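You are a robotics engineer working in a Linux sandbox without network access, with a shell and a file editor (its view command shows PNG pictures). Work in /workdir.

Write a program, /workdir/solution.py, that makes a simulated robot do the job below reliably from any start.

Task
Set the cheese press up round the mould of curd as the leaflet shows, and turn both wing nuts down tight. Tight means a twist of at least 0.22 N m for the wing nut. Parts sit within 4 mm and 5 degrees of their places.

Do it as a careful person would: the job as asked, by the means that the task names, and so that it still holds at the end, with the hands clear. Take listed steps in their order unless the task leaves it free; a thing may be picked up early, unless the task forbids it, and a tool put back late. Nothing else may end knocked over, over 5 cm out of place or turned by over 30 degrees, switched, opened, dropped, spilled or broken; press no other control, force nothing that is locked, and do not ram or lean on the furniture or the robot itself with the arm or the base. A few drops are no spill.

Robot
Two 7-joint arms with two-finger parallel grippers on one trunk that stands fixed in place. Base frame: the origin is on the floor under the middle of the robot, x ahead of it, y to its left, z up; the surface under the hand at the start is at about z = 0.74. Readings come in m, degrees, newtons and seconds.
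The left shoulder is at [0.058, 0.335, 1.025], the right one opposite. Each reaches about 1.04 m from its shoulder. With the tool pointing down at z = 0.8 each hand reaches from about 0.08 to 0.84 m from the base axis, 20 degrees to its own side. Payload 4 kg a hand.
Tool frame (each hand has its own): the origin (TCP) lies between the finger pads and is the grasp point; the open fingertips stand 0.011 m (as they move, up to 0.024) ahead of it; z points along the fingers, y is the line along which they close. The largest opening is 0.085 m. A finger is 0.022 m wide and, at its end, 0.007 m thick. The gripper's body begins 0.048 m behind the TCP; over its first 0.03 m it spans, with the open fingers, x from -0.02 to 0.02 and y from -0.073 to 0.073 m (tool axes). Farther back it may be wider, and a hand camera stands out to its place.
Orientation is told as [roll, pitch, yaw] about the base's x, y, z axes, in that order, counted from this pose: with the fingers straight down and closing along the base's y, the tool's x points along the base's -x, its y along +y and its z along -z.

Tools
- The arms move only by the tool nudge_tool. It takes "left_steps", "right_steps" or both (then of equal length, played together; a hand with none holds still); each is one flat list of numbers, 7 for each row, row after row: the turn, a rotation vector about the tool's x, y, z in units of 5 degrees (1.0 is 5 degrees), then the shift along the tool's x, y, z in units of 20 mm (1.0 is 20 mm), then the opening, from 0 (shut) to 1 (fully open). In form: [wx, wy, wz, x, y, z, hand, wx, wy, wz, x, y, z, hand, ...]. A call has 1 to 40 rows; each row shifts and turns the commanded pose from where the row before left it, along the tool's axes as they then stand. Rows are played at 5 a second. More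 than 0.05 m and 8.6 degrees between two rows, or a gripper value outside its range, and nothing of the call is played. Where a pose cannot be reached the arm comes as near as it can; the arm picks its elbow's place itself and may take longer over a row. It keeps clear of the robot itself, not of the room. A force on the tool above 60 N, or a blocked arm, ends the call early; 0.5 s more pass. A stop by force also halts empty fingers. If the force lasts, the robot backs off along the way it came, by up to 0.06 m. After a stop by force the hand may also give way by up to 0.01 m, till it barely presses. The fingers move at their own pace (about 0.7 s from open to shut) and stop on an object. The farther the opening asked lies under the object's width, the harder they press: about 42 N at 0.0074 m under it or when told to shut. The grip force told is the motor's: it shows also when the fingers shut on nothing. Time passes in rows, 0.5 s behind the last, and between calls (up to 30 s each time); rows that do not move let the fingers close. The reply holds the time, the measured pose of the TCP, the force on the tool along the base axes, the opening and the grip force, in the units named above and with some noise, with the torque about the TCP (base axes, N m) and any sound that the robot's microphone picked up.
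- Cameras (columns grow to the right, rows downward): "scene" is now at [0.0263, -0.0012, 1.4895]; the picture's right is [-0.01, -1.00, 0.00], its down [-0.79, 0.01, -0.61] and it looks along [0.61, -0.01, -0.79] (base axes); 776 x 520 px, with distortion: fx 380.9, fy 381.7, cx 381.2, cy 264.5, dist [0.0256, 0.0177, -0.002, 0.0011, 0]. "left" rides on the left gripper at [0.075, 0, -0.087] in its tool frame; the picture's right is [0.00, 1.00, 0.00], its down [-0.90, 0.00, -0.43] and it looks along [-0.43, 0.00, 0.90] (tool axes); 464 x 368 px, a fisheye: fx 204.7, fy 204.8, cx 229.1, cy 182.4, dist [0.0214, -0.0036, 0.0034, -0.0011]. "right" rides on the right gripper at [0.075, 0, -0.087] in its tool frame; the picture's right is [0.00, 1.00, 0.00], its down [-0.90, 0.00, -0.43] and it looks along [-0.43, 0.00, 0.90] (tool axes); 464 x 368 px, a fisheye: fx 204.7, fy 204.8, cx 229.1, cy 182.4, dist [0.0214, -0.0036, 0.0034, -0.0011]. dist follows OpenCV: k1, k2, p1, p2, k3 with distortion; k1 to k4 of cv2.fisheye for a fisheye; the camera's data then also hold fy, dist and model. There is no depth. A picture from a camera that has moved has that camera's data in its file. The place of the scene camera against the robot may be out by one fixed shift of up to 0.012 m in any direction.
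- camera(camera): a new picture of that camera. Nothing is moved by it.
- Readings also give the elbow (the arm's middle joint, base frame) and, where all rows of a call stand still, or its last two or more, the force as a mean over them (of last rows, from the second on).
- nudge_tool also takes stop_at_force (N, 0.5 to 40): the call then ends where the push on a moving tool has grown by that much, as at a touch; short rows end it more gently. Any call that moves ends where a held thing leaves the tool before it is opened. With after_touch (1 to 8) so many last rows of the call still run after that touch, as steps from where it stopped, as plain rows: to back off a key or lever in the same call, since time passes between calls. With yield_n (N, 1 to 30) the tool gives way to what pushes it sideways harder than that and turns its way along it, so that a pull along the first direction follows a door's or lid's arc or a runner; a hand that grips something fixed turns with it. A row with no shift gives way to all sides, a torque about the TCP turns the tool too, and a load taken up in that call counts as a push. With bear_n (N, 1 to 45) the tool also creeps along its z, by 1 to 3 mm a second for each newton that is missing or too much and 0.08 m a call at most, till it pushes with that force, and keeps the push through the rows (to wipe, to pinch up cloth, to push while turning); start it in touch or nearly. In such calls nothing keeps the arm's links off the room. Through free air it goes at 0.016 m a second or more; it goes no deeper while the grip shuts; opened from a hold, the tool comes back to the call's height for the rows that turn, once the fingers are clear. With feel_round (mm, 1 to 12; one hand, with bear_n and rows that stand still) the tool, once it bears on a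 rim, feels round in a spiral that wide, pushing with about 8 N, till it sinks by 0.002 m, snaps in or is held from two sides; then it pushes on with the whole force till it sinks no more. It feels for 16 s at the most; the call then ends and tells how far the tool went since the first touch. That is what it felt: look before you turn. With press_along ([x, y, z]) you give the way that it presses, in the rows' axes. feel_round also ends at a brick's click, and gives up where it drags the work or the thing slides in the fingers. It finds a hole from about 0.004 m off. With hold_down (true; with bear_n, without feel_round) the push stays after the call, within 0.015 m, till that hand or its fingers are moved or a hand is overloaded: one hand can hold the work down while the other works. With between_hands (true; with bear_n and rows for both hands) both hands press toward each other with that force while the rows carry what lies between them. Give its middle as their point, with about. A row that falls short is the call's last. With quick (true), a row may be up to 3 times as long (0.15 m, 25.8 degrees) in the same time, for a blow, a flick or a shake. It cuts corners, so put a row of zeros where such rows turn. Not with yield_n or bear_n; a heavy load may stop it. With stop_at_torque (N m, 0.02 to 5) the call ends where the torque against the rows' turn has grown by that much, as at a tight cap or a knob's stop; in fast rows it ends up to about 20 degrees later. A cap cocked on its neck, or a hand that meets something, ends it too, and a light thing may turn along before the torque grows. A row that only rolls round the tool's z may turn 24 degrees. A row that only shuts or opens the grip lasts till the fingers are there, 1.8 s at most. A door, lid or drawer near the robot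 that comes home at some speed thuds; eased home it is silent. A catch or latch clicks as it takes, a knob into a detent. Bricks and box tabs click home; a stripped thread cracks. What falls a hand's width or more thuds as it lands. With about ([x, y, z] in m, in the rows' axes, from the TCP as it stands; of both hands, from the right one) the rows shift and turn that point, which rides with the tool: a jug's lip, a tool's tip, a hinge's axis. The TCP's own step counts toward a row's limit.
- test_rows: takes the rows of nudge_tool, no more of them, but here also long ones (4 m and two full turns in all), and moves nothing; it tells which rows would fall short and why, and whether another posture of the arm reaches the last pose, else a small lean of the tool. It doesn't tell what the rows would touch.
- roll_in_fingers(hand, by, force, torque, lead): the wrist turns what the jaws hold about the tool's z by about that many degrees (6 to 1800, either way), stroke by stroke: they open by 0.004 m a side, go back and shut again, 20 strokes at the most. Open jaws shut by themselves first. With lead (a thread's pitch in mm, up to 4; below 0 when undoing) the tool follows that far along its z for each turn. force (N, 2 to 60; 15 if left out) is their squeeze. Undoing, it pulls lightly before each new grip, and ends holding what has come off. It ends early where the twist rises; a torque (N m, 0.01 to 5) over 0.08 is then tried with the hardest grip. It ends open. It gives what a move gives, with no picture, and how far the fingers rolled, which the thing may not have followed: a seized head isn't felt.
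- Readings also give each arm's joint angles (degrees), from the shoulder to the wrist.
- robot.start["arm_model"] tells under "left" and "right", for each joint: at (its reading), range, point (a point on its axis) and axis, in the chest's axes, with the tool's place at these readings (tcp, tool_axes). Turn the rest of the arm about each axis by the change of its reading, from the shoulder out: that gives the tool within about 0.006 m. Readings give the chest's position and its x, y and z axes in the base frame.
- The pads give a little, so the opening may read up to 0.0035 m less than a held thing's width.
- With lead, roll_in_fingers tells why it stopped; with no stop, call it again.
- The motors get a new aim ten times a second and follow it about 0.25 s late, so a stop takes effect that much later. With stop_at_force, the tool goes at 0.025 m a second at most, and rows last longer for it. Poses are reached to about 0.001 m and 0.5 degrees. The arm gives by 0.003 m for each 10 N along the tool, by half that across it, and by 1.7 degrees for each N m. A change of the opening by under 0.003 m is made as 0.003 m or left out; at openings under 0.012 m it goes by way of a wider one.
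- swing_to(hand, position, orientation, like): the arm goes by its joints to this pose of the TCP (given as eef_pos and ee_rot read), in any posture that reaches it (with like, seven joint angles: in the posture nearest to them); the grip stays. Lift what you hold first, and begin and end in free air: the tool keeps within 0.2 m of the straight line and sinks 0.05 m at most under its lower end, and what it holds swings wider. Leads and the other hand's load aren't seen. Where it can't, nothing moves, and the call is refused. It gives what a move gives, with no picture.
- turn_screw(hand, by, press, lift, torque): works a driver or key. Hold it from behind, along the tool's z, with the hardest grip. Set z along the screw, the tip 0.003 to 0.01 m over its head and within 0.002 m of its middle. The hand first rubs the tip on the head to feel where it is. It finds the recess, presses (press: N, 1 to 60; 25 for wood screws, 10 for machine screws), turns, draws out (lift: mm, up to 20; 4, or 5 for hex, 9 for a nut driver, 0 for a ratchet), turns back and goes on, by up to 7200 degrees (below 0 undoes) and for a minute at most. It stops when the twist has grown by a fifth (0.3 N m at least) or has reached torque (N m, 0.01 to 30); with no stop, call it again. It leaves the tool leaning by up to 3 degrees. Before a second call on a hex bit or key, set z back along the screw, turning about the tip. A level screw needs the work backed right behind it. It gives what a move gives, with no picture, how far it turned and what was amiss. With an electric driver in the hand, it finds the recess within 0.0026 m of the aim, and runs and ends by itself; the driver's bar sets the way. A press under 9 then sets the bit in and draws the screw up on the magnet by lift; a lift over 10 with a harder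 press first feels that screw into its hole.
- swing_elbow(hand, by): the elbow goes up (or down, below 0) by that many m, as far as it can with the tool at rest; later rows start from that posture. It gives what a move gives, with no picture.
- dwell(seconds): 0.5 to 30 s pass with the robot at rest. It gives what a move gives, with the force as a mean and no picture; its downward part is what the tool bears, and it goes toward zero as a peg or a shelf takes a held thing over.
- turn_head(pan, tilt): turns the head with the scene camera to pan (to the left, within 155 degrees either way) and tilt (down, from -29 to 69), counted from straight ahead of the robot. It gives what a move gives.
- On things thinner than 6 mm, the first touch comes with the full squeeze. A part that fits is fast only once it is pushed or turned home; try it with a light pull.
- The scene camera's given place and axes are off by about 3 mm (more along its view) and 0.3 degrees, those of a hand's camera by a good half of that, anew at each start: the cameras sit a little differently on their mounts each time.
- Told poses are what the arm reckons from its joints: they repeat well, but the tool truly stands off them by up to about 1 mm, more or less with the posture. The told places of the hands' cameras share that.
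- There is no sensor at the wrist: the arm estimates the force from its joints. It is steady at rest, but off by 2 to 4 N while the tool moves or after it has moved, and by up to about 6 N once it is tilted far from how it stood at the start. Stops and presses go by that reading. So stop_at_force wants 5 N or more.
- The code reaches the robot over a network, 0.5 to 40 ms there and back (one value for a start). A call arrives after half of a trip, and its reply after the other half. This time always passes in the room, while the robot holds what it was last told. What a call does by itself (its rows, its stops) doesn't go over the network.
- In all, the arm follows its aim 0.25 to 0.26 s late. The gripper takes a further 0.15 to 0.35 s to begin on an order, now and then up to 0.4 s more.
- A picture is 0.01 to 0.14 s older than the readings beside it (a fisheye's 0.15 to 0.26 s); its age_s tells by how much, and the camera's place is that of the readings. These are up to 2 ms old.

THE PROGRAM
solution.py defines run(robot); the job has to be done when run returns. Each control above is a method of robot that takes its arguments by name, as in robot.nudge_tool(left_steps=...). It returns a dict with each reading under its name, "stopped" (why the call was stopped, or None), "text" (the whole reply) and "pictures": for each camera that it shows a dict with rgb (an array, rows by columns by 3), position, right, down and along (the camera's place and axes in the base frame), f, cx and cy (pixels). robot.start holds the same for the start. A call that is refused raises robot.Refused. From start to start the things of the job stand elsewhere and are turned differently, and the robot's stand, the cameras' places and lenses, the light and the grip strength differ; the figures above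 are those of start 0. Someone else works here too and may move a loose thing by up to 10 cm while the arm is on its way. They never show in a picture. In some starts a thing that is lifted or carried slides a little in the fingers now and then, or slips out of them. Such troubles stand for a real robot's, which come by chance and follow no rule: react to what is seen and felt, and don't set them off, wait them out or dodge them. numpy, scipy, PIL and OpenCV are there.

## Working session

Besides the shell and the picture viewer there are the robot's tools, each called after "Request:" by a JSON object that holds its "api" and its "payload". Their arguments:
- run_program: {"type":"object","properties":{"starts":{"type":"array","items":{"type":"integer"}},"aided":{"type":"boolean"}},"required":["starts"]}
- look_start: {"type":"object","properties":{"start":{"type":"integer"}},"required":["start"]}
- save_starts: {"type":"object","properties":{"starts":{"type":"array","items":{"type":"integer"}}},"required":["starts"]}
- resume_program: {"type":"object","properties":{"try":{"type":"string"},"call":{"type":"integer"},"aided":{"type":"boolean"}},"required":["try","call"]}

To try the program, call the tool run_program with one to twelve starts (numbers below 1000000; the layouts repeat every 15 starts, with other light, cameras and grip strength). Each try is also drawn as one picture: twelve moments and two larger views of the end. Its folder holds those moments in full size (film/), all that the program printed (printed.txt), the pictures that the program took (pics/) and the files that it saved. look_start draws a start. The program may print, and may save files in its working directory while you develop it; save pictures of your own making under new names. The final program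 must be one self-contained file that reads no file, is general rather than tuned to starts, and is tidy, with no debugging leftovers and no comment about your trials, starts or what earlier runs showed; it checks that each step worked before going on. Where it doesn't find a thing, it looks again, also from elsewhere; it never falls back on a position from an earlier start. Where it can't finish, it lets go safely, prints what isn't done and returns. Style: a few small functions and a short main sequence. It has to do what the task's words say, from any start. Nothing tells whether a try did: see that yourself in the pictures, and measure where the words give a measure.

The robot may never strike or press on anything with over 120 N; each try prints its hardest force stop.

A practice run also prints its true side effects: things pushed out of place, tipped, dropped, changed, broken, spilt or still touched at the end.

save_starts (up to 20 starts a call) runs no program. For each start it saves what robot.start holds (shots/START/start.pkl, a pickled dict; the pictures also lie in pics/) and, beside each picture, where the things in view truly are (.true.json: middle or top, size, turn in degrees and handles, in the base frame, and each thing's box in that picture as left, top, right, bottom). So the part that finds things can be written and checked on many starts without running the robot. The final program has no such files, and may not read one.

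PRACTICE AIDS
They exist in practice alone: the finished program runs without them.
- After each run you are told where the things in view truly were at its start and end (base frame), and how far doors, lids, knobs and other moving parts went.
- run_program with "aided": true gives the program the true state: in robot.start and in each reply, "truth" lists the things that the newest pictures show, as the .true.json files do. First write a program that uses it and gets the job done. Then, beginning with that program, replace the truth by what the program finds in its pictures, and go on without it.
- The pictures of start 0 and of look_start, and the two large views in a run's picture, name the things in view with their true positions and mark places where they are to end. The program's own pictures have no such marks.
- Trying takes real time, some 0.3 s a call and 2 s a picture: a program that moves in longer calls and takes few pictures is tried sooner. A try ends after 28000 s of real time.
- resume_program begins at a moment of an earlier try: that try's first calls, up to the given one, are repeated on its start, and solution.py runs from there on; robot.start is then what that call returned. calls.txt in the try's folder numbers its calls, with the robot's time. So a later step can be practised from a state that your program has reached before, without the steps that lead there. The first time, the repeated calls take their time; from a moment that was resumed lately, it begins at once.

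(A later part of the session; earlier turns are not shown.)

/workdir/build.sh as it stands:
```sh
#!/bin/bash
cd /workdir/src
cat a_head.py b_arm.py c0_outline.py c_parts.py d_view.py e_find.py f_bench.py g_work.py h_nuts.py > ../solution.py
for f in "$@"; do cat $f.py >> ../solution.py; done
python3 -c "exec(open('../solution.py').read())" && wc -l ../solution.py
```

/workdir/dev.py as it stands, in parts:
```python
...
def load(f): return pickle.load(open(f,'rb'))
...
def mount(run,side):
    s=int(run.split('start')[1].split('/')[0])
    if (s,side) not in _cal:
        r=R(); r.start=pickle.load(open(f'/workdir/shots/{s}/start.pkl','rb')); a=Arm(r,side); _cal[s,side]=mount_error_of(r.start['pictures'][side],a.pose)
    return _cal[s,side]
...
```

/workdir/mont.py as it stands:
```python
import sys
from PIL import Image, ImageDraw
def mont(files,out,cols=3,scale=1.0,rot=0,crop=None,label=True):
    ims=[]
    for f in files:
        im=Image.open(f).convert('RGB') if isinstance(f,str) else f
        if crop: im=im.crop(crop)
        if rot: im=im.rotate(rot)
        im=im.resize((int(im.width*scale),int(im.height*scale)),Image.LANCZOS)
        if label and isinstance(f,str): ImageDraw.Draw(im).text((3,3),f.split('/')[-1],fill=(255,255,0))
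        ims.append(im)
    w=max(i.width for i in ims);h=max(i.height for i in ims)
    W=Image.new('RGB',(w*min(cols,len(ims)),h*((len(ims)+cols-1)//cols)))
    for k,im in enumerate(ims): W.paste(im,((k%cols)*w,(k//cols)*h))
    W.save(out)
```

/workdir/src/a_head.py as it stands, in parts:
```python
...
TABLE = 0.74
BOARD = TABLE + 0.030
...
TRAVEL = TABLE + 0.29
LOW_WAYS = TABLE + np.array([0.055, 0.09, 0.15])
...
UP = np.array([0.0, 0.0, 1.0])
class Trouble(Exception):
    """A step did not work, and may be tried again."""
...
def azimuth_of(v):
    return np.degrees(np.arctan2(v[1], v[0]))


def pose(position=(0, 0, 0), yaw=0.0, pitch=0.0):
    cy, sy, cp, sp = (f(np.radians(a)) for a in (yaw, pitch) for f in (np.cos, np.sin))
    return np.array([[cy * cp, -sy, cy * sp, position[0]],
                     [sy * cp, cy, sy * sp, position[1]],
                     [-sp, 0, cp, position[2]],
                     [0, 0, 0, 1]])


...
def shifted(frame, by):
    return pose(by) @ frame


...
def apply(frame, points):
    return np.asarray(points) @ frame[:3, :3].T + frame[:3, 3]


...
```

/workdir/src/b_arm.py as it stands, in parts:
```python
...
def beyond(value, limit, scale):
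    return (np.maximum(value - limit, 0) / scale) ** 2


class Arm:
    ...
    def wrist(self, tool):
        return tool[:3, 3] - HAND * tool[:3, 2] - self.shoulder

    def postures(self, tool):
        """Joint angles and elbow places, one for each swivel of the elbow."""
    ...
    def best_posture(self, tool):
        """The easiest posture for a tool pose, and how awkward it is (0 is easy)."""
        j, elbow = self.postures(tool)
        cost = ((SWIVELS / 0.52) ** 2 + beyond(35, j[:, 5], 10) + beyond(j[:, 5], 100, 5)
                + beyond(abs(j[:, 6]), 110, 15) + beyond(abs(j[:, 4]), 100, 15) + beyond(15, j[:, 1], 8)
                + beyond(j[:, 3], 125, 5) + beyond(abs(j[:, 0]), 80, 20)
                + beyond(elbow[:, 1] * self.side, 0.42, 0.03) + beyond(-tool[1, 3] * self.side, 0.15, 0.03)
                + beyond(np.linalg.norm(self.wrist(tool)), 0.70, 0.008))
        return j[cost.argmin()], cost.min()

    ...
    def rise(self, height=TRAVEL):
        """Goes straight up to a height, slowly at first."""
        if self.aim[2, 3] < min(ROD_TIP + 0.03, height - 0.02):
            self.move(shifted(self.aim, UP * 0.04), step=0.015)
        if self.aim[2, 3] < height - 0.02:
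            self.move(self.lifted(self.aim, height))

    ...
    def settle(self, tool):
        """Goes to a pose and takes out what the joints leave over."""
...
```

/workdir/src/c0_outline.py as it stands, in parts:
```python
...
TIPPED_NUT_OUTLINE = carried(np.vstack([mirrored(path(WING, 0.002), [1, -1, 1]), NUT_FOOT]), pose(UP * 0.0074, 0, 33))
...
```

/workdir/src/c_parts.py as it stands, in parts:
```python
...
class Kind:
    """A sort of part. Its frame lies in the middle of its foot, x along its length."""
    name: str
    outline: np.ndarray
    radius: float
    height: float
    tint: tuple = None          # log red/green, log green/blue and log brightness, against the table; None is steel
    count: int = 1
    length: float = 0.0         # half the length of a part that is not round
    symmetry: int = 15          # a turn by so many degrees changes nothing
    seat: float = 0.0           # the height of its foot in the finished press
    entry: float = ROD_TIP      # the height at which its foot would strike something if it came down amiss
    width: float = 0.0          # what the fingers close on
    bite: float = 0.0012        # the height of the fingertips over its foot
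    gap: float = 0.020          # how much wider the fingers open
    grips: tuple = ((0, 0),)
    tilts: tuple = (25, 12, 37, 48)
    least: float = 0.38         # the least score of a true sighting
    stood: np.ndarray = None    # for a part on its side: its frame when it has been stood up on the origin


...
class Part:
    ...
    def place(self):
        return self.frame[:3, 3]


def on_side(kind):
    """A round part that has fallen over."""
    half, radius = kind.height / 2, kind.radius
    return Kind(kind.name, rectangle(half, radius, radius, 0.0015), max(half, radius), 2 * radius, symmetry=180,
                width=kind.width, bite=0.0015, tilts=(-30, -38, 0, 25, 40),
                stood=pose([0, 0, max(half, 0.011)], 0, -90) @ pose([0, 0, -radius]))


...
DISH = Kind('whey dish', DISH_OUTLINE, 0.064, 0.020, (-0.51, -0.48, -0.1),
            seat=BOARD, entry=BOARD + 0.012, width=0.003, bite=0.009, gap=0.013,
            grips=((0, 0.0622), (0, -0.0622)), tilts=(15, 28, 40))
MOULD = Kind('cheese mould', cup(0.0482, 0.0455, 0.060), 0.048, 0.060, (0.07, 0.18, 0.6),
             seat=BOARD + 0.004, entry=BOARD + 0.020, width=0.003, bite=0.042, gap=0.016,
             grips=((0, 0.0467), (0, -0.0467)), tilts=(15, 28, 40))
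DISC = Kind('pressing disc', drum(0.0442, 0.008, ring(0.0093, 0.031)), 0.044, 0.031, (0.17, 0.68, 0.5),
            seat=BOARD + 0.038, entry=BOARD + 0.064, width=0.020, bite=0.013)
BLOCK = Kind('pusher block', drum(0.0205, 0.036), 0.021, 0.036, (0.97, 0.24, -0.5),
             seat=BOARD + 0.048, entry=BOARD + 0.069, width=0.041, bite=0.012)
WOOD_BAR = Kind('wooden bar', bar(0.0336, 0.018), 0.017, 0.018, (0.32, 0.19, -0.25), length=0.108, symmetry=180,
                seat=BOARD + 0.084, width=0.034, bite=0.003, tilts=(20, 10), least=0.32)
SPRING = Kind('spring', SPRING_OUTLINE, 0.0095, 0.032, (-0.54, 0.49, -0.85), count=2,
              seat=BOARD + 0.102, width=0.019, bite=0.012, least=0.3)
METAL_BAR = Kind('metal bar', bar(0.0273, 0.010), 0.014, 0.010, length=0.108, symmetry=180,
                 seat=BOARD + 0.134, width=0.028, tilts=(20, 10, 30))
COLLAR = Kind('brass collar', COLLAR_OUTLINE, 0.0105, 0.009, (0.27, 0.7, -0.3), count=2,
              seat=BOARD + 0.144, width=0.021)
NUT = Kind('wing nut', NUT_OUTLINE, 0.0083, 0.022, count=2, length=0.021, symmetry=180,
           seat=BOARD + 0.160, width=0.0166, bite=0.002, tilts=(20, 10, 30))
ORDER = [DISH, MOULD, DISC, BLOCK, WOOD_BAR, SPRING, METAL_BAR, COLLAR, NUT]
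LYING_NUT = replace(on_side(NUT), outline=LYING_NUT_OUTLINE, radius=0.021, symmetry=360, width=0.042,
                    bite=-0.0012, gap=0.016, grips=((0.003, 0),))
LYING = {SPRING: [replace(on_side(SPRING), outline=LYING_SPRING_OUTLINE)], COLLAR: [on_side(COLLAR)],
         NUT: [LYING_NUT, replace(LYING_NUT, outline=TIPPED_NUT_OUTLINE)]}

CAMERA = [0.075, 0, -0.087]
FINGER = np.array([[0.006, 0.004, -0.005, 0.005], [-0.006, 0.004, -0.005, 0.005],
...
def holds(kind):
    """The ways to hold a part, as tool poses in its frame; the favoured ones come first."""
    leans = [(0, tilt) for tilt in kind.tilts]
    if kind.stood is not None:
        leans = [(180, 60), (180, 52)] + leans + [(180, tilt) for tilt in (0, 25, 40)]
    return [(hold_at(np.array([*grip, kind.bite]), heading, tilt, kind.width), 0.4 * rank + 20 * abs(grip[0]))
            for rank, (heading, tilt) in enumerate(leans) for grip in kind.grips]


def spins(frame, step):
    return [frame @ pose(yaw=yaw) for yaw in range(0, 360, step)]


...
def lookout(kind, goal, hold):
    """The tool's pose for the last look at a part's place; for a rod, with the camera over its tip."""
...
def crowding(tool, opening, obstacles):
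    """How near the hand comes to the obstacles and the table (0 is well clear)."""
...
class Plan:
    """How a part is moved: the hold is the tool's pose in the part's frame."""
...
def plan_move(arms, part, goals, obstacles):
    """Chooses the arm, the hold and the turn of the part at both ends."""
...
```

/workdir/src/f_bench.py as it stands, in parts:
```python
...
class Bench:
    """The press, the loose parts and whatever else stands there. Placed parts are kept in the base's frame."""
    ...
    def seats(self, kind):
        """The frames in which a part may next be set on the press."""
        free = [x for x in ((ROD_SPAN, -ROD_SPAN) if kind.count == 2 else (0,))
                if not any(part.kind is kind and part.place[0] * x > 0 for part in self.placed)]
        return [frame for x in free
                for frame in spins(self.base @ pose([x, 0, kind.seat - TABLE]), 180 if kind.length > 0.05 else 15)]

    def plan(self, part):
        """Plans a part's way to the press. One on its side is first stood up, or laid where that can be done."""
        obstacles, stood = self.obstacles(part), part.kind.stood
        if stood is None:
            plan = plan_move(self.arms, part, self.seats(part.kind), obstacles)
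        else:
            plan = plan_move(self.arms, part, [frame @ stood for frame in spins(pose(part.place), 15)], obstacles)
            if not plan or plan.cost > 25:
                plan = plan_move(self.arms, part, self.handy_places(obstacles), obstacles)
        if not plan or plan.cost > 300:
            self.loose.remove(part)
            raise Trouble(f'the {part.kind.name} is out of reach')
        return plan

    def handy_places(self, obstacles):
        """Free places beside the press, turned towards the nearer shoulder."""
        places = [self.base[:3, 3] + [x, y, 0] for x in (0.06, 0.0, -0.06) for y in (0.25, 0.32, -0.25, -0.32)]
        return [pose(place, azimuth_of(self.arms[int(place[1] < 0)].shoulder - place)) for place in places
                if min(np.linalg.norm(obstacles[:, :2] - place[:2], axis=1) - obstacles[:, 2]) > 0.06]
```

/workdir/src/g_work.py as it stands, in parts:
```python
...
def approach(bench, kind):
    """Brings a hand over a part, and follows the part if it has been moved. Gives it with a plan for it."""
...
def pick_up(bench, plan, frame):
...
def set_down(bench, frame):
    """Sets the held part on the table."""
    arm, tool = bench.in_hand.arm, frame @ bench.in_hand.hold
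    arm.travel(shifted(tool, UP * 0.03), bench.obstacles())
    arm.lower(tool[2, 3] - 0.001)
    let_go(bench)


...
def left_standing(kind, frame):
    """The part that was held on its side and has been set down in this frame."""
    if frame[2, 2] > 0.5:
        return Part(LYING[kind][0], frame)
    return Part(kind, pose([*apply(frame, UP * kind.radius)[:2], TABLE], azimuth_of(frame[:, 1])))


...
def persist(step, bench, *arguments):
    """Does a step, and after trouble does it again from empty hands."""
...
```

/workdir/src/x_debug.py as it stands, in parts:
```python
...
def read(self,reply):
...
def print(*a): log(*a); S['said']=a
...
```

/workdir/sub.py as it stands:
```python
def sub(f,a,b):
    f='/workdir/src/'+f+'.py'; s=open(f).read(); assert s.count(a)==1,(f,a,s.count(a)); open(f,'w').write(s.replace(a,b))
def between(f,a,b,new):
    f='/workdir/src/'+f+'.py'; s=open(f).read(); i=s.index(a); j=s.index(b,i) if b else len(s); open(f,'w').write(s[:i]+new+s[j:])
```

```bash
cd /workdir && cp -r src src_026 && cat > ed1.py <<'E'
from sub import *
sub('b_arm',"""                + beyond(np.linalg.norm(self.wrist(tool)), 0.70, 0.008))
""","""                + beyond(reach, 0.70, 0.008) + beyond(reach, 0.725, 0.0004))
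""")
sub('b_arm',"""        j, elbow = self.postures(tool)
        cost =""","""        (j, elbow), reach = self.postures(tool), np.linalg.norm(self.wrist(tool))
        cost =""")
sub('c_parts',"""    grips: tuple = ((0, 0),)
""","""    grips: tuple = ((0, 0),)
    heading: int = 0            # the way that the fingers lean, in its frame
""")
sub('c_parts',"""    leans = [(0, tilt) for tilt in kind.tilts]
""","""    leans = [(kind.heading, tilt) for tilt in kind.tilts]
""")
sub('c_parts',"""         NUT: [LYING_NUT, replace(LYING_NUT, outline=TIPPED_NUT_OUTLINE)]}
""","""         NUT: [LYING_NUT, replace(LYING_NUT, outline=TIPPED_NUT_OUTLINE)]}
FAR_NUTS = [replace(NUT, tilts=(20, 35, 48)), replace(NUT, width=0.041, bite=0.004, heading=90, tilts=(20, 35, 48))]
""")
between('f_bench',"    def plan(self, part):","    def handy_places",'''    def plan(self, part):
        """Plans a part's way to the press, or stands it up if it is on its side, or else takes it to a handy place."""
        obstacles, kind = self.obstacles(part), part.kind
        goals = self.seats(kind) if kind in ORDER else [frame @ kind.stood for frame in spins(pose(part.place), 15)]
        plan = plan_move(self.arms, [kind], part.frame, goals, obstacles)
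        if plan.cost > AWKWARD and (kind is NUT or kind not in ORDER):
            goals = [frame for place in self.handy_places(obstacles) for frame in spins(place, kind.symmetry)]
            detour = plan_move(self.arms, FAR_NUTS if kind is NUT else [kind], part.frame, goals, obstacles)
            plan = min(plan, detour, key=lambda plan: plan.cost)
        if plan.cost > IMPOSSIBLE:
            self.loose.remove(part)
            raise Trouble(f'the {kind.name} is out of reach')
        return plan

''')
E
cat sub.py; sed -n '/^def plan_move/,$p' src/c_parts.py; grep -n "plan_move\|\.plan(" *.py src/*.py | grep -v "^solution"
```

```text
def sub(f,a,b):
    f='/workdir/src/'+f+'.py'; s=open(f).read(); assert s.count(a)==1,(f,a,s.count(a)); open(f,'w').write(s.replace(a,b))
def between(f,a,b,new):
    f='/workdir/src/'+f+'.py'; s=open(f).read(); i=s.index(a); j=s.index(b,i) if b else len(s); open(f,'w').write(s[:i]+new+s[j:])
def plan_move(arms, part, goals, obstacles):
    """Chooses the arm, the hold and the turn of the part at both ends."""
    kind = part.kind

    def easiest(arm, hold, frames, opening):
        def cost(frame):
            others = obstacles[(np.linalg.norm(obstacles[:, :2] - frame[:2, 3], axis=1) > 0.006)
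                               & (obstacles[:, 3] > frame[2, 3] + 0.002)]
            before = lookout(kind, frame, hold) if frame[2, 3] > BOARD - 0.001 else shifted(frame @ hold, UP * 0.03)
            return max(crowding(tool, opening, others) + arm.best_posture(tool)[1] for tool in (frame @ hold, before))
        return min(((cost(frame), frame) for frame in frames), key=lambda c: c[0])

    plans = []
    for arm in arms:
        for hold, liking in holds(kind):
            take, source = easiest(arm, hold, spins(part.frame, kind.symmetry), kind.width + kind.gap)
            if take < min([300] + [plan.cost for plan in plans]):
                put, goal = easiest(arm, hold, goals, kind.width + 0.008)
                plans.append(Plan(liking + take + put, kind, arm, hold, source, goal))
    return min(plans, key=lambda plan: plan.cost, default=None)
ed1.py:23:        plan = plan_move(self.arms, [kind], part.frame, goals, obstacles)
ed1.py:26:            detour = plan_move(self.arms, FAR_NUTS if kind is NUT else [kind], part.frame, goals, obstacles)
tplan.py:16:            try: pl=W.plan(p)
src/c_parts.py:159:def plan_move(arms, part, goals, obstacles):
src/f_bench.py:121:            plan = plan_move(self.arms, part, self.seats(part.kind), obstacles)
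src/f_bench.py:123:            plan = plan_move(self.arms, part, [frame @ stood for frame in spins(pose(part.place), 15)], obstacles)
src/f_bench.py:125:                plan = plan_move(self.arms, part, self.handy_places(obstacles), obstacles)
src/g_work.py:31:            plan = bench.plan(part)
src/g_work.py:38:            plan = bench.plan(seen)
src/x_aided.py:35:        plan=plan_move(W.arms,part,goals,obstacles(W,part)); a=plan.arm; kind=part.kind
src/x_press.py:5:    plan = plan_move(bench.arms, Part(WINGS, nut.frame), [nut.frame], bench.obstacles(nut))
src/x_test.py:4:    plan=plan_move(bench.arms,Part(k,nut.frame),[nut.frame],bench.obstacles(nut))
src/x_test.py:21:            plan=bench.plan(nut); arm=plan.arm; bench.make_way(arm); arm.travel(shifted(plan.source@plan.hold,UP*0.06))
```

```bash
cd /workdir && cat >> ed1.py <<'E'
between('c_parts',"def plan_move(",None,'''def end_cost(arm, kind, hold, frame, opening, obstacles):
    """How awkward or cramped it is to take or leave a part in a frame."""
    others = obstacles[(np.linalg.norm(obstacles[:, :2] - frame[:2, 3], axis=1) > 0.006)
                       & (obstacles[:, 3] > frame[2, 3] + 0.002)]
    before = lookout(kind, frame, hold) if frame[2, 3] > BOARD - 0.001 else shifted(frame @ hold, UP * 0.03)
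    return max(crowding(tool, opening, others) + arm.best_posture(tool)[1] for tool in (frame @ hold, before))


def plan_move(arms, kinds, frame, goals, obstacles):
    """Chooses the arm, the hold and the turn of a part at both ends."""
    best = Plan(IMPOSSIBLE, *[None] * 5)
    for arm, kind in product(arms, kinds):
        sources = spins(frame, kind.symmetry)
        for hold, liking in holds(kind):
            take = [liking + end_cost(arm, kind, hold, end, kind.width + kind.gap, obstacles) for end in sources]
            if goals and min(take) < best.cost:
                put = [end_cost(arm, kind, hold, end, kind.width + 0.008, obstacles) for end in goals]
                if min(take) + min(put) < best.cost:
                    best = Plan(min(take) + min(put), kind, arm, hold, sources[np.argmin(take)], goals[np.argmin(put)])
    return best
''')
sub('c_parts',"CAMERA = [0.075, 0, -0.087]\n","AWKWARD, IMPOSSIBLE = 15, 300       # costs of a plan\nCAMERA = [0.075, 0, -0.087]\n")
sub('f_bench',"if plan.cost > IMPOSSIBLE:","if plan.cost >= IMPOSSIBLE:")
sub('g_work',"    arm.rise(TRAVEL if kind.stood is None else LOW_WAYS[0])","    arm.rise(TRAVEL if kind in ORDER else LOW_WAYS[0])")
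between('g_work',"def left_standing(","def persist(",'''def left_in(frame, part, kind):
    """A part as it is after it has been set down in a frame, where it may have been stood up."""
    if frame[2, 2] > 0.5:
        return Part(part.kind, frame)
    return Part(kind, pose([*apply(frame, UP * kind.radius)[:2], TABLE], azimuth_of(frame[:, 1])))


def install(bench, kind):
    """Fetches one part of a kind and sets it on the press, after standing it up or bringing it nearer if need be."""
    for _ in range(5):
        part, plan = approach(bench, kind)
        pick_up(bench, plan, plan.source)
        bench.loose.remove(part)
        if plan.kind is kind:
            return mount(bench, plan)
        set_down(bench, plan.goal)
        bench.loose.append(left_in(plan.goal, part, kind))
    raise Trouble(f'the {kind.name} does not stay standing')


''')
E
python ed1.py && ./build.sh x_lib x_debug && cat tplan.py dev.py | head -70
```

```text
1412 ../solution.py
exec(open('dev.py').read())
import json,sys
for s in range(15):
    T={}
    for f in glob.glob(f'shots/{s}/pics/*.true.json'):
        d=json.load(open(f)); L=d if isinstance(d,list) else d.get('things',d)
        for t in L: T[(t['name'],tuple(t['centre']))]=t
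    T=list(T.values())
    if s==5: T.append(dict(name='cheese press base',centre=[.71,-.05,0],yaw=-90))
    class R: start=pickle.load(open(f'shots/{s}/start.pkl','rb'))
    W=Bench(R); b=[t for t in T if t['name']=='cheese press base'][0]; W.base=pose([*b['centre'][:2],TABLE],b['yaw']); W.loose=[p for p in map(to_part,T) if p]
    out=[]; t0=time.time()
    for kind in ORDER:
        while (ps:=[p for p in W.loose if p.kind.name==kind.name]):
            p=ps[-1]
            try: pl=W.plan(p)
            except Trouble: out.append(kind.name[-4:]+' NONE'); continue
            c=pl.arm.coordinates(pl.source@pl.hold); d=pl.arm.coordinates(pl.goal@pl.hold)
            out.append(f"{kind.name[-3:]}{'L'*(p.kind is LYING_NUT)} {pl.arm.name[0]}{pl.cost:.0f}/{c[4]:.0f}")
            W.loose.remove(p)
            if p.kind is LYING_NUT: W.loose.append(left_standing(kind,pl.goal))
            else: W.placed.append(Part(kind,np.linalg.inv(W.base)@pl.goal))
    f=[fork_pose(W,p) for p in W.placed if p.kind is NUT]
    print(s,round(time.time()-t0),W.base[:2,3],round(b['yaw']),' | '.join(out),[(a.name[0],round(np.degrees(np.arccos(-m[2,2])))) for a,m in f])
import glob,pickle,time
exec(''.join(open(f'/workdir/src/{n}.py').read() for n in ('a_head','b_arm','c0_outline','c_parts','d_view','e_find','f_bench','g_work','h_nuts','x_lib')))
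from PIL import Image, ImageDraw
from mont import mont
def load(f): return pickle.load(open(f,'rb'))
def draw(view,items,half=None,s=4,label='',size=300):
    uv=np.vstack([view.project(apply(fr,view.trace(o,fr)[0])) for o,fr in items[:1]])
    c=(uv.max(0)+uv.min(0))/2; h=half or (uv.max(0)-uv.min(0)).max()/2+10
    x0,y0=np.round(c-h).astype(int); n=int(2*h); s=size/n
    im=Image.fromarray(view.picture['rgb']).crop((x0,y0,x0+n,y0+n)).resize((size,size),Image.BICUBIC); d=ImageDraw.Draw(im)
    for (o,fr),col in zip(items,((255,0,0),(0,255,255),(255,255,0))):
        for u,v in (view.project(apply(fr,view.trace(o,fr)[0]))-[x0,y0]+0.5)*s: d.ellipse([u-1,v-1,u+1,v+1],fill=col)
    d.text((2,2),label,fill=(255,255,0)); return im
FLAT=[0.005,0.005,0,0,0,0.1]
def calib(views,base,tips=True):
    def scene(x):
        b=moved(base,np.r_[x[6:8],0,0,0,x[8]])
        return [(v.mount(x[:6]),BOARD_OUTLINE,b) for v in views]
    x=adjust(scene,[.002]*3+[.0005]*3+[.01,.01,.05])
    return x
class R: pass
_cal={}
def mount(run,side):
    s=int(run.split('start')[1].split('/')[0])
    if (s,side) not in _cal:
        r=R(); r.start=pickle.load(open(f'/workdir/shots/{s}/start.pkl','rb')); a=Arm(r,side); _cal[s,side]=mount_error_of(r.start['pictures'][side],a.pose)
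    return _cal[s,side]
def view_of(f):
    d=load(f)
    if d['pic']['model']!='fisheye': return View(d['pic']),d
    v=View(d['pic'],d['tool'],d['mount'] if 'mount' in d else mount(f,d['side'])); v.hide_hand(d['w']); return v,d
def ortho(v,c,z,half,n=500,g=0.6):
    s=np.linspace(half,-half,n); X,Y=np.meshgrid(s,s,indexing='ij')
    im=cv2.remap(v.rgb,*[a.astype('float32') for a in np.moveaxis(v.project(np.stack([X+c[0],Y+c[1],0*X+z],-1)),-1,0)],cv2.INTER_CUBIC)
    return Image.fromarray((255*np.clip(im/255,0,1)**g).astype('uint8'))
KN={k.name:k for k in KINDS}
def bench_of(d):
    b=Bench.__new__(Bench); b.base=d['base']; b.placed=[Part(KN[n],f) for n,f in d['placed']]; b.loose=[Part(LYING[KN[n]][0] if l else KN[n],f) for n,l,f in d['loose']]; b.clutter=np.zeros((0,4)); return b
def tag(f): return f.split('/')[1].replace('start','s')+' '+f.split('/')[2][:12]
```

```bash
cd /workdir && sed -i 's/W.loose.append(left_standing(kind,pl.goal))/W.loose.append(left_in(pl.goal,p,kind))/; s/if p.kind is LYING_NUT: W/if pl.kind is not kind: W/' tplan.py && timeout 280 python tplan.py | cut -c1-260
cat > tchain.py <<'E'
exec(open('dev.py').read())
class R: start=pickle.load(open(f'shots/0/start.pkl','rb'))
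W=Bench(R); rng=np.random.default_rng(0); bad=0; t0=time.time()
for n in range(int(120)):
    W.base=pose([rng.choice([.56,.61,.66,.71]),rng.choice([-.1,-.05,0,.05]),TABLE],-90)
    W.placed=[Part(k,pose([0,0,k.seat-TABLE])) for k in (DISH,MOULD,DISC,BLOCK,WOOD_BAR,METAL_BAR)]
    while True:
        xy=np.array([rng.uniform(.36,.92),W.base[1,3]+rng.uniform(-.5,.5)]); d=abs(xy-W.base[:2,3])-[.08,.115]
        if d.max()>0.02: break
    kind=rng.choice([NUT,NUT,SPRING,COLLAR]); p=Part(kind if rng.random()<.5 else LYING[kind][0],pose([*xy,TABLE],rng.uniform(0,360))); out=[]; p0=p
    for _ in range(5):
        W.loose=[p]
        try: pl=W.plan(p)
        except Trouble: out.append('NONE'); break
        out.append(f"{pl.cost:.0f}{'w' if pl.kind.heading else ''}")
        if pl.kind is kind: break
        p=left_in(pl.goal,p,kind)
    if len(out)>2-(p0.kind is kind) or 'NONE' in out or max(float(o.rstrip('w')) for o in out)>15: print(kind.name,'lying'*(p0.kind is not kind),xy.round(2),W.base[:2,3],'gap',d.max().round(3),round(azimuth_of(p0.frame[:,0])),out)
print(time.time()-t0)
E
timeout 290 python tchain.py; grep -n "" runs/026_start27/calls.txt | awk '$0 ~ / 130[0-9]\./' | head
```

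```text
0 2 [0.61 0.  ] -90 ish l0/15 | uld r0/15 | isc l1/25 | ock r0/25 | bar r0/20 | ing r0/25 | ing l0/25 | bar r4/20 | lar r0/25 | lar l0/25 | nutL r4/-30 | nut r1/10 | nutL l4/-38 | nut l0/20 [('r', 0), ('l', 0)]
1 2 [0.61 0.  ] -90 ish l0/15 | uld r0/15 | isc l0/25 | ock r0/25 | bar l1/20 | ing r0/25 | ing l0/25 | bar r1/20 | lar r0/25 | lar l0/25 | nutL r3/-30 | nut r0/10 | nutL l4/-30 | nut l0/20 [('r', 0), ('l', 0)]
2 2 [ 0.61 -0.05] -90 ish l0/15 | uld r0/15 | isc l0/25 | ock r0/25 | bar r0/20 | ing r0/25 | ing l0/25 | bar l0/20 | lar r0/25 | lar l1/25 | nutL r2/52 | nut r0/10 | nutL l1/-38 | nut l0/20 [('r', 0), ('l', 0)]
3 2 [0.61 0.  ] -90 ish l0/15 | uld r0/15 | isc l0/25 | ock r0/25 | bar l1/20 | ing r0/25 | ing l0/25 | bar r1/20 | lar r0/25 | lar l0/25 | nutL l23/40 | nutL l9/-30 | nut l1/20 | nutL l7/-0 | nutL l9/-30 | nut l1/20 [('r', 0), ('l', 0)]
4 2 [ 0.61 -0.05] -90 ish l0/15 | uld r0/15 | isc l0/25 | ock r0/25 | bar r0/20 | ing r0/25 | ing l0/25 | bar r0/20 | lar r0/25 | lar r0/25 | nutL r9/-30 | nut r0/20 | nutL l5/-38 | nut l0/20 [('r', 0), ('l', 0)]
5 2 [ 0.71 -0.05] -90 ish l0/15 | uld r0/15 | isc l0/25 | ock r0/25 | bar r6/20 | ing r0/25 | ing l0/25 | bar r1/20 | lar r0/25 | lar l0/25 | nutL r10/-0 | nutL r5/-30 | nut r0/10 | nutL r59/25 | nutL r5/-38 | nut r0/20 [('r', 3), ('l', 6)]
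6 2 [ 0.51 -0.05] -90 ish l0/15 | uld r0/15 | isc l1/25 | ock r0/25 | bar r0/20 | ing r0/25 | ing l0/25 | bar r4/20 | lar l0/25 | lar r0/25 | nutL r4/-38 | nut r2/10 | nutL l14/-30 | nut l2/10 [('l', 0), ('l', 0)]
7 2 [ 0.56 -0.1 ] -90 ish l0/15 | uld r0/15 | isc l1/25 | ock r1/12 | bar r1/20 | ing r0/25 | ing l0/12 | bar r0/20 | lar r0/25 | lar l0/25 | nutL r7/-30 | nut r1/20 | nutL l2/-38 | nut l0/10 [('r', 0), ('l', 0)]
8 2 [ 0.56 -0.1 ] -90 ish l0/15 | uld r0/15 | isc l0/25 | ock r0/12 | bar r0/20 | ing r1/12 | ing l0/25 | bar r1/20 | lar r0/25 | lar l0/25 | nutL r1/52 | nut r0/20 | nutL l4/-38 | nut l1/20 [('r', 0), ('l', 0)]
9 2 [0.66 0.1 ] -90 ish l0/15 | uld r0/28 | isc l0/25 | ock r0/25 | bar l1/10 | ing r0/25 | ing l0/25 | bar l0/20 | lar l0/25 | lar l0/25 | nutL r3/-38 | nut r0/20 | nutL l3/-0 | nutL l7/-30 | nut l0/10 [('l', 3), ('l', 0)]
10 2 [ 0.61 -0.05] -90 ish l0/15 | uld r0/15 | isc l0/25 | ock r0/25 | bar l0/20 | ing r0/25 | ing l0/25 | bar l0/20 | lar r0/25 | lar r0/25 | nutL r3/52 | nut r3/10 | nutL l4/-38 | nut l1/20 [('r', 0), ('l', 0)]
11 2 [0.56 0.  ] -90 ish l0/15 | uld r0/15 | isc l0/12 | ock l0/25 | bar r0/20 | ing r0/25 | ing l1/25 | bar r1/20 | lar r0/12 | lar l0/25 | nutL r4/-38 | nut r1/20 | nutL l5/-30 | nut l2/10 [('l', 0), ('l', 0)]
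12 2 [0.71 0.05] -90 ish l0/15 | uld r0/15 | isc l0/25 | ock r0/25 | bar l1/20 | ing l0/25 | ing l0/25 | bar l1/30 | lar r0/25 | lar l0/25 | nutL r4/-38 | nut r1/20 | nutL l3/-30 | nut l1/10 [('r', 6), ('l', 3)]
13 2 [ 0.56 -0.1 ] -90 ish l0/15 | uld r0/15 | isc l1/25 | ock r0/25 | bar r0/20 | ing r0/25 | ing l0/25 | bar r1/20 | lar r0/25 | lar l0/25 | nutL r2/52 | nut r0/10 | nutL l10/-30 | nut l1/20 [('r', 0), ('l', 0)]
14 2 [0.66 0.  ] -90 ish l0/15 | uld r0/15 | isc l0/25 | ock r0/25 | bar r0/20 | ing r0/25 | ing l0/25 | bar r0/20 | lar l0/25 | lar l0/25 | nutL l3/-30 | nut r0/20 | nutL l7/-30 | nut l0/20 [('r', 0), ('l', 0)]
spring lying [0.77 0.04] [0.56 0.  ] gap 0.129 -66 ['1', '94']
spring  [ 0.53 -0.18] [ 0.66 -0.1 ] gap 0.052 45 ['95']
brass collar lying [0.72 0.12] [0.56 0.  ] gap 0.082 -7 ['2', '7', '0']
spring  [0.72 0.14] [ 0.61 -0.05] gap 0.073 49 ['94']
wing nut lying [ 0.65 -0.19] [0.66 0.  ] gap 0.075 -24 ['5', '4', '0']
wing nut lying [ 0.68 -0.18] [0.61 0.  ] gap 0.063 122 ['3', '6', '0']
spring  [ 0.86 -0.32] [ 0.71 -0.05] gap 0.158 -60 ['94']
spring  [0.61 0.2 ] [ 0.66 -0.1 ] gap 0.181 146 ['95']
spring lying [ 0.89 -0.23] [ 0.71 -0.1 ] gap 0.098 -26 ['9', '94']
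wing nut  [ 0.89 -0.05] [ 0.56 -0.05] gap 0.255 -137 ['3w', '0']
spring  [0.77 0.33] [ 0.56 -0.1 ] gap 0.312 -49 ['94']
spring  [0.61 0.38] [ 0.71 -0.05] gap 0.316 -96 ['95']
wing nut lying [ 0.43 -0.31] [ 0.61 -0.1 ] gap 0.1 -161 ['3', '1', '0']
wing nut  [0.91 0.23] [ 0.56 -0.05] gap 0.267 97 ['1w', '1']
spring lying [0.85 0.06] [0.66 0.05] gap 0.114 114 ['0', '94']
wing nut lying [0.85 0.21] [ 0.61 -0.1 ] gap 0.197 -15 ['13', '8', '1']
spring lying [ 0.45 -0.2 ] [ 0.56 -0.1 ] gap 0.026 -158 ['8', '96']
spring lying [0.36 0.17] [ 0.66 -0.1 ] gap 0.216 -148 ['4', '95']
spring lying [0.47 0.12] [ 0.71 -0.05] gap 0.165 -143 ['3', '95']
wing nut lying [0.87 0.17] [ 0.56 -0.1 ] gap 0.231 46 ['NONE']
spring  [0.4  0.27] [ 0.66 -0.1 ] gap 0.254 59 ['96']
spring  [0.54 0.16] [ 0.66 -0.05] gap 0.096 -177 ['94']
brass collar lying [ 0.85 -0.46] [ 0.56 -0.05] gap 0.298 -72 ['73', '0']
wing nut lying [0.75 0.22] [ 0.56 -0.1 ] gap 0.206 -56 ['7', '1', '0']
wing nut lying [0.91 0.42] [ 0.56 -0.05] gap 0.359 -31 ['47', '3', '6', '0']
wing nut  [0.84 0.1 ] [ 0.66 -0.1 ] gap 0.104 -84 ['1w', '0']
spring lying [ 0.52 -0.36] [ 0.61 -0.05] gap 0.194 -157 ['3', '95']
wing nut  [ 0.86 -0.46] [ 0.61 -0.05] gap 0.299 63 ['1w', '0']
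spring lying [ 0.56 -0.12] [0.66 0.05] gap 0.055 72 ['3', '94']
spring lying [ 0.37 -0.34] [0.61 0.  ] gap 0.222 -160 ['4', '96']
wing nut lying [ 0.67 -0.49] [0.71 0.  ] gap 0.373 -102 ['3', '5', '0']
spring lying [ 0.7  -0.43] [0.71 0.  ] gap 0.311 142 ['2', '94']
brass collar lying [ 0.88 -0.35] [0.56 0.  ] gap 0.237 -109 ['NONE']
spring  [0.72 0.23] [0.61 0.  ] gap 0.111 127 ['95']
wing nut lying [ 0.83 -0.28] [0.56 0.05] gap 0.212 -15 ['11', '3', '6', '0']
spring lying [0.91 0.07] [0.66 0.  ] gap 0.169 -80 ['NONE']
spring lying [0.46 0.13] [0.61 0.05] gap 0.075 -86 ['2', '95']
wing nut lying [0.7  0.24] [0.66 0.05] gap 0.079 -96 ['3', '6', '0']
wing nut lying [0.9  0.07] [ 0.56 -0.1 ] gap 0.264 -57 ['NONE']
spring  [0.68 0.34] [ 0.56 -0.1 ] gap 0.322 59 ['95']
spring lying [ 0.86 -0.4 ] [0.66 0.05] gap 0.337 -76 ['NONE']
spring lying [ 0.47 -0.48] [ 0.56 -0.1 ] gap 0.267 -66 ['4', '95']
spring lying [ 0.66 -0.14] [0.71 0.  ] gap 0.03 -159 ['55', '4', '95']
wing nut  [ 0.91 -0.07] [0.66 0.  ] gap 0.172 -45 ['2w', '1']
wing nut lying [0.86 0.51] [0.71 0.05] gap 0.346 -60 ['NONE']
spring  [0.5  0.33] [ 0.66 -0.1 ] gap 0.319 -82 ['96']
wing nut  [0.79 0.11] [0.66 0.  ] gap 0.047 -102 ['0w', '0']
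wing nut  [0.92 0.23] [ 0.66 -0.05] gap 0.18 55 ['2w', '0']
wing nut  [0.6  0.01] [0.71 0.  ] gap 0.028 -79 ['1w', '0']
spring  [ 0.86 -0.05] [0.56 0.  ] gap 0.224 110 ['94']
spring  [0.71 0.4 ] [0.71 0.  ] gap 0.28 54 ['94']
spring lying [ 0.4  -0.07] [ 0.71 -0.1 ] gap 0.227 8 ['3', '95']
wing nut lying [ 0.88 -0.13] [ 0.71 -0.05] gap 0.089 -121 ['1', '1w', '0']
spring lying [0.41 0.13] [0.61 0.05] gap 0.123 -74 ['3', '95']
spring lying [ 0.43 -0.42] [0.66 0.  ] gap 0.301 170 ['4', '96']
spring lying [ 0.86 -0.28] [ 0.61 -0.05] gap 0.168 -116 ['3', '94']
spring  [ 0.74 -0.01] [ 0.56 -0.1 ] gap 0.105 -119 ['94']
spring  [ 0.46 -0.18] [ 0.71 -0.1 ] gap 0.168 154 ['95']
spring  [0.57 0.21] [0.61 0.  ] gap 0.093 52 ['95']
spring  [ 0.89 -0.52] [ 0.56 -0.05] gap 0.36 -96 ['95']
spring lying [ 0.62 -0.38] [ 0.56 -0.1 ] gap 0.162 42 ['3', '95']
wing nut lying [ 0.81 -0.15] [ 0.66 -0.1 ] gap 0.072 -76 ['NONE']
wing nut lying [0.9  0.01] [0.61 0.05] gap 0.209 11 ['26', '9', '1']
33.24814581871033
735:735 1301.3 s nudge_tool
736:736 1303.0 s nudge_tool
737:737 1305.4 s swing_to
738:738 1307.7 s swing_to
```

```bash
cd /workdir && cat > ed2.py <<'E'
from sub import *
sub('c_parts',"""FAR_NUTS = [replace(NUT, tilts=(20, 35, 48)), replace(NUT, width=0.041, bite=0.004, heading=90, tilts=(20, 35, 48))]
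""","")
sub('c_parts',"""    bite: float = 0.0012 ""","""    across: float = 0.0         # the same crosswise, for a part that may have to be brought nearer
    bite: float = 0.0012 """)
sub('c_parts',"""                width=kind.width, bite=0.0015, tilts""","""                width=kind.width, across=kind.height, bite=0.0015, tilts""")
sub('c_parts',"seat=BOARD + 0.160, width=0.0166, bite","seat=BOARD + 0.160, width=0.0166, across=0.041, bite")
sub('c_parts',"""symmetry=360, width=0.042,
                    bite=-0.0012,""","""symmetry=360, width=0.042,
                    across=0.0195, bite=-0.0012,""")
sub('c_parts',"""0.4 * rank + 20 * abs(grip[0]))
            for rank, (heading, tilt) in enumerate(leans) for grip in kind.grips]
""","""0.4 * rank + heading % 180 / 10)
            for rank, (heading, tilt) in enumerate(leans) for grip in kind.grips]


def fetching(kind):
    \"\"\"A kind as it may be held only to be brought nearer: from any side, and with the hand leaning far out.\"\"\"
    return [replace(kind, heading=heading, width=kind.across if heading % 180 else kind.width, gap=0.024,
                    tilts=(25, 0, 40, 55), stood=None) for heading in (0, 180, 90, 270)]
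""")
sub('f_bench',"if plan.cost > AWKWARD and (kind is NUT or kind not in ORDER):","if plan.cost > AWKWARD and kind.across:")
sub('f_bench',"FAR_NUTS if kind is NUT else [kind]","fetching(kind)")
sub('g_work',"""    if kind.stood is not None:
        arm.settle(tool)""","""    if kind not in ORDER:
        arm.settle(tool)""")
E
python ed2.py && sed -i 's/for k in (DISH,MOULD,DISC,BLOCK,WOOD_BAR,METAL_BAR)/for k in (DISH,MOULD,DISC,BLOCK,WOOD_BAR)/' tchain.py && timeout 280 python tplan.py | cut -c1-260 | sed 's/ish.*lar//' && timeout 290 python tchain.py
```

```text
0 2 [0.61 0.  ] -90  l0/25 | nutL r4/-30 | nut r1/10 | nutL l4/-38 | nut l0/20 [('r', 0), ('l', 0)]
1 2 [0.61 0.  ] -90  l0/25 | nutL r3/-30 | nut r0/10 | nutL l4/-30 | nut l0/20 [('r', 0), ('l', 0)]
2 2 [ 0.61 -0.05] -90  l1/25 | nutL r2/52 | nut r0/10 | nutL l1/-38 | nut l0/20 [('r', 0), ('l', 0)]
3 2 [0.61 0.  ] -90  l0/25 | nutL r11/25 | nutL r6/-30 | nut r0/10 | nutL l6/-0 | nutL l9/-30 | nut l1/20 [('r', 0), ('l', 0)]
4 2 [ 0.61 -0.05] -90  r0/25 | nutL r9/-30 | nut r0/20 | nutL l4/-38 | nut l0/20 [('r', 0), ('l', 0)]
5 2 [ 0.71 -0.05] -90  l0/25 | nutL r9/-0 | nutL r5/-30 | nut r0/10 | nutL l28/40 | nutL l4/-30 | nut l0/20 [('r', 3), ('l', 6)]
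6 2 [ 0.51 -0.05] -90  r0/25 | nutL r4/-38 | nut r2/10 | nutL l14/-30 | nut l2/10 [('l', 0), ('l', 0)]
7 2 [ 0.56 -0.1 ] -90  l0/25 | nutL r7/-30 | nut r1/20 | nutL l2/-38 | nut l0/10 [('r', 0), ('l', 0)]
8 2 [ 0.56 -0.1 ] -90  l0/25 | nutL r1/52 | nut r0/20 | nutL l4/-38 | nut l1/20 [('r', 0), ('l', 0)]
9 2 [0.66 0.1 ] -90  l0/25 | nutL r3/-38 | nut r0/20 | nutL l1/-0 | nutL l7/-30 | nut l0/10 [('l', 3), ('l', 0)]
10 2 [ 0.61 -0.05] -90  r0/25 | nutL r3/52 | nut r3/10 | nutL l4/-38 | nut l1/20 [('r', 0), ('l', 0)]
11 2 [0.56 0.  ] -90  l0/25 | nutL r4/-38 | nut r1/20 | nutL l5/-30 | nut l2/10 [('l', 0), ('l', 0)]
12 2 [0.71 0.05] -90  l0/25 | nutL r4/-38 | nut r1/20 | nutL l3/-30 | nut l1/10 [('r', 6), ('l', 3)]
13 2 [ 0.56 -0.1 ] -90  l0/25 | nutL r2/52 | nut r0/10 | nutL l10/-30 | nut l1/20 [('r', 0), ('l', 0)]
14 2 [0.66 0.  ] -90  l0/25 | nutL l3/-30 | nut r0/20 | nutL l7/-30 | nut l0/20 [('r', 0), ('l', 0)]
brass collar lying [0.72 0.12] [0.56 0.  ] gap 0.082 -7 ['1', '7', '0']
wing nut lying [ 0.65 -0.19] [0.66 0.  ] gap 0.075 -24 ['2w', '4', '0']
wing nut lying [ 0.68 -0.18] [0.61 0.  ] gap 0.063 122 ['0w', '6', '0']
wing nut  [ 0.89 -0.05] [ 0.56 -0.05] gap 0.255 -137 ['4', '0']
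wing nut lying [ 0.43 -0.31] [ 0.61 -0.1 ] gap 0.1 -161 ['1w', '9', '0']
wing nut  [0.91 0.23] [ 0.56 -0.05] gap 0.267 97 ['11w', '1']
wing nut lying [0.85 0.21] [ 0.61 -0.1 ] gap 0.197 -15 ['11', '8', '1']
wing nut lying [0.87 0.17] [ 0.56 -0.1 ] gap 0.231 46 ['11w', '8', '0']
brass collar lying [ 0.85 -0.46] [ 0.56 -0.05] gap 0.298 -72 ['9w', '9', '0']
wing nut lying [0.75 0.22] [ 0.56 -0.1 ] gap 0.206 -56 ['4w', '1', '0']
wing nut lying [0.91 0.42] [ 0.56 -0.05] gap 0.359 -31 ['45', '1w', '5', '0']
wing nut  [0.84 0.1 ] [ 0.66 -0.1 ] gap 0.104 -84 ['9w', '0']
wing nut lying [0.86 0.13] [0.61 0.05] gap 0.172 -155 ['1', '4', '1']
wing nut  [ 0.86 -0.46] [ 0.61 -0.05] gap 0.299 63 ['9w', '0']
wing nut lying [ 0.67 -0.49] [0.71 0.  ] gap 0.373 -102 ['0w', '4', '0']
brass collar lying [ 0.88 -0.35] [0.56 0.  ] gap 0.237 -109 ['9w', '7', '0']
wing nut lying [ 0.83 -0.28] [0.56 0.05] gap 0.212 -15 ['9', '1w', '5', '0']
spring lying [0.91 0.07] [0.66 0.  ] gap 0.169 -80 ['12w', '4', '0']
wing nut lying [0.7  0.24] [0.66 0.05] gap 0.079 -96 ['0w', '6', '0']
wing nut lying [0.9  0.07] [ 0.56 -0.1 ] gap 0.264 -57 ['15w', '5', '1']
spring lying [ 0.86 -0.4 ] [0.66 0.05] gap 0.337 -76 ['9w', '4', '0']
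spring lying [ 0.66 -0.14] [0.71 0.  ] gap 0.03 -159 ['10w', '4', '0']
wing nut  [ 0.91 -0.07] [0.66 0.  ] gap 0.172 -45 ['12w', '1']
wing nut lying [0.86 0.51] [0.71 0.05] gap 0.346 -60 ['9w', '6', '0']
wing nut  [0.79 0.11] [0.66 0.  ] gap 0.047 -102 ['10w', '0']
wing nut  [0.92 0.23] [ 0.66 -0.05] gap 0.18 55 ['10w', '0']
wing nut  [0.6  0.01] [0.71 0.  ] gap 0.028 -79 ['10w', '0']
wing nut lying [ 0.88 -0.13] [ 0.71 -0.05] gap 0.089 -121 ['1', '10w', '0']
wing nut lying [ 0.81 -0.15] [ 0.66 -0.1 ] gap 0.072 -76 ['9w', '7', '0']
wing nut lying [0.9  0.01] [0.61 0.05] gap 0.209 11 ['25', '8', '1']
29.35456395149231
```

```bash
cd /workdir && cat > thandy.py <<'E'
exec(open('dev.py').read())
class R: start=pickle.load(open(f'shots/0/start.pkl','rb'))
W=Bench(R)
for bx in (.51,.56,.61,.66,.71):
  for by in (-.1,0,.1):
    W.base=pose([bx,by,TABLE],-90); W.loose=[]
    W.placed=[Part(k,pose([0,0,k.seat-TABLE])) for k in (DISH,MOULD,DISC,BLOCK,WOOD_BAR)]
    O=W.obstacles(); k=LYING_NUT
    print(bx,by,[round(plan_move(W.arms,[k],f,[g@k.stood for g in spins(pose(f[:3,3]),15)],O).cost) for f in W.handy_places(O)])
E
python thandy.py
```

```text
0.51 -0.1 [1, 10, 8, 7, 1, 10, 17, 14, 2, 11, 32, 29]
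0.51 0 [8, 8, 8, 8, 15, 16, 15, 16, 22, 31, 22, 31]
0.51 0.1 [8, 7, 1, 10, 17, 14, 1, 10, 32, 29, 2, 11]
0.56 -0.1 [1, 8, 6, 5, 1, 8, 10, 8, 1, 10, 17, 16]
0.56 0 [7, 6, 7, 6, 9, 9, 9, 9, 15, 17, 15, 17]
0.56 0.1 [6, 5, 1, 8, 10, 8, 1, 8, 17, 16, 1, 10]
0.61 -0.1 [0, 6, 9, 8, 1, 6, 9, 11, 1, 8, 9, 9]
0.61 0 [6, 9, 6, 9, 7, 7, 7, 7, 8, 9, 8, 9]
0.61 0.1 [9, 8, 0, 6, 9, 11, 1, 6, 9, 9, 1, 8]
0.66 -0.1 [0, 5, 7, 7, 0, 5, 7, 9, 1, 6, 7, 7]
0.66 0 [4, 6, 4, 6, 6, 6, 6, 6, 6, 7, 6, 7]
0.66 0.1 [7, 7, 0, 5, 7, 9, 0, 5, 7, 7, 1, 6]
0.71 -0.1 [4, 4, 5, 4, 0, 4, 6, 6, 0, 4, 5, 5]
0.71 0 [4, 4, 4, 4, 4, 5, 4, 5, 5, 5, 5, 5]
0.71 0.1 [5, 4, 4, 4, 6, 6, 0, 4, 5, 5, 0, 4]
```

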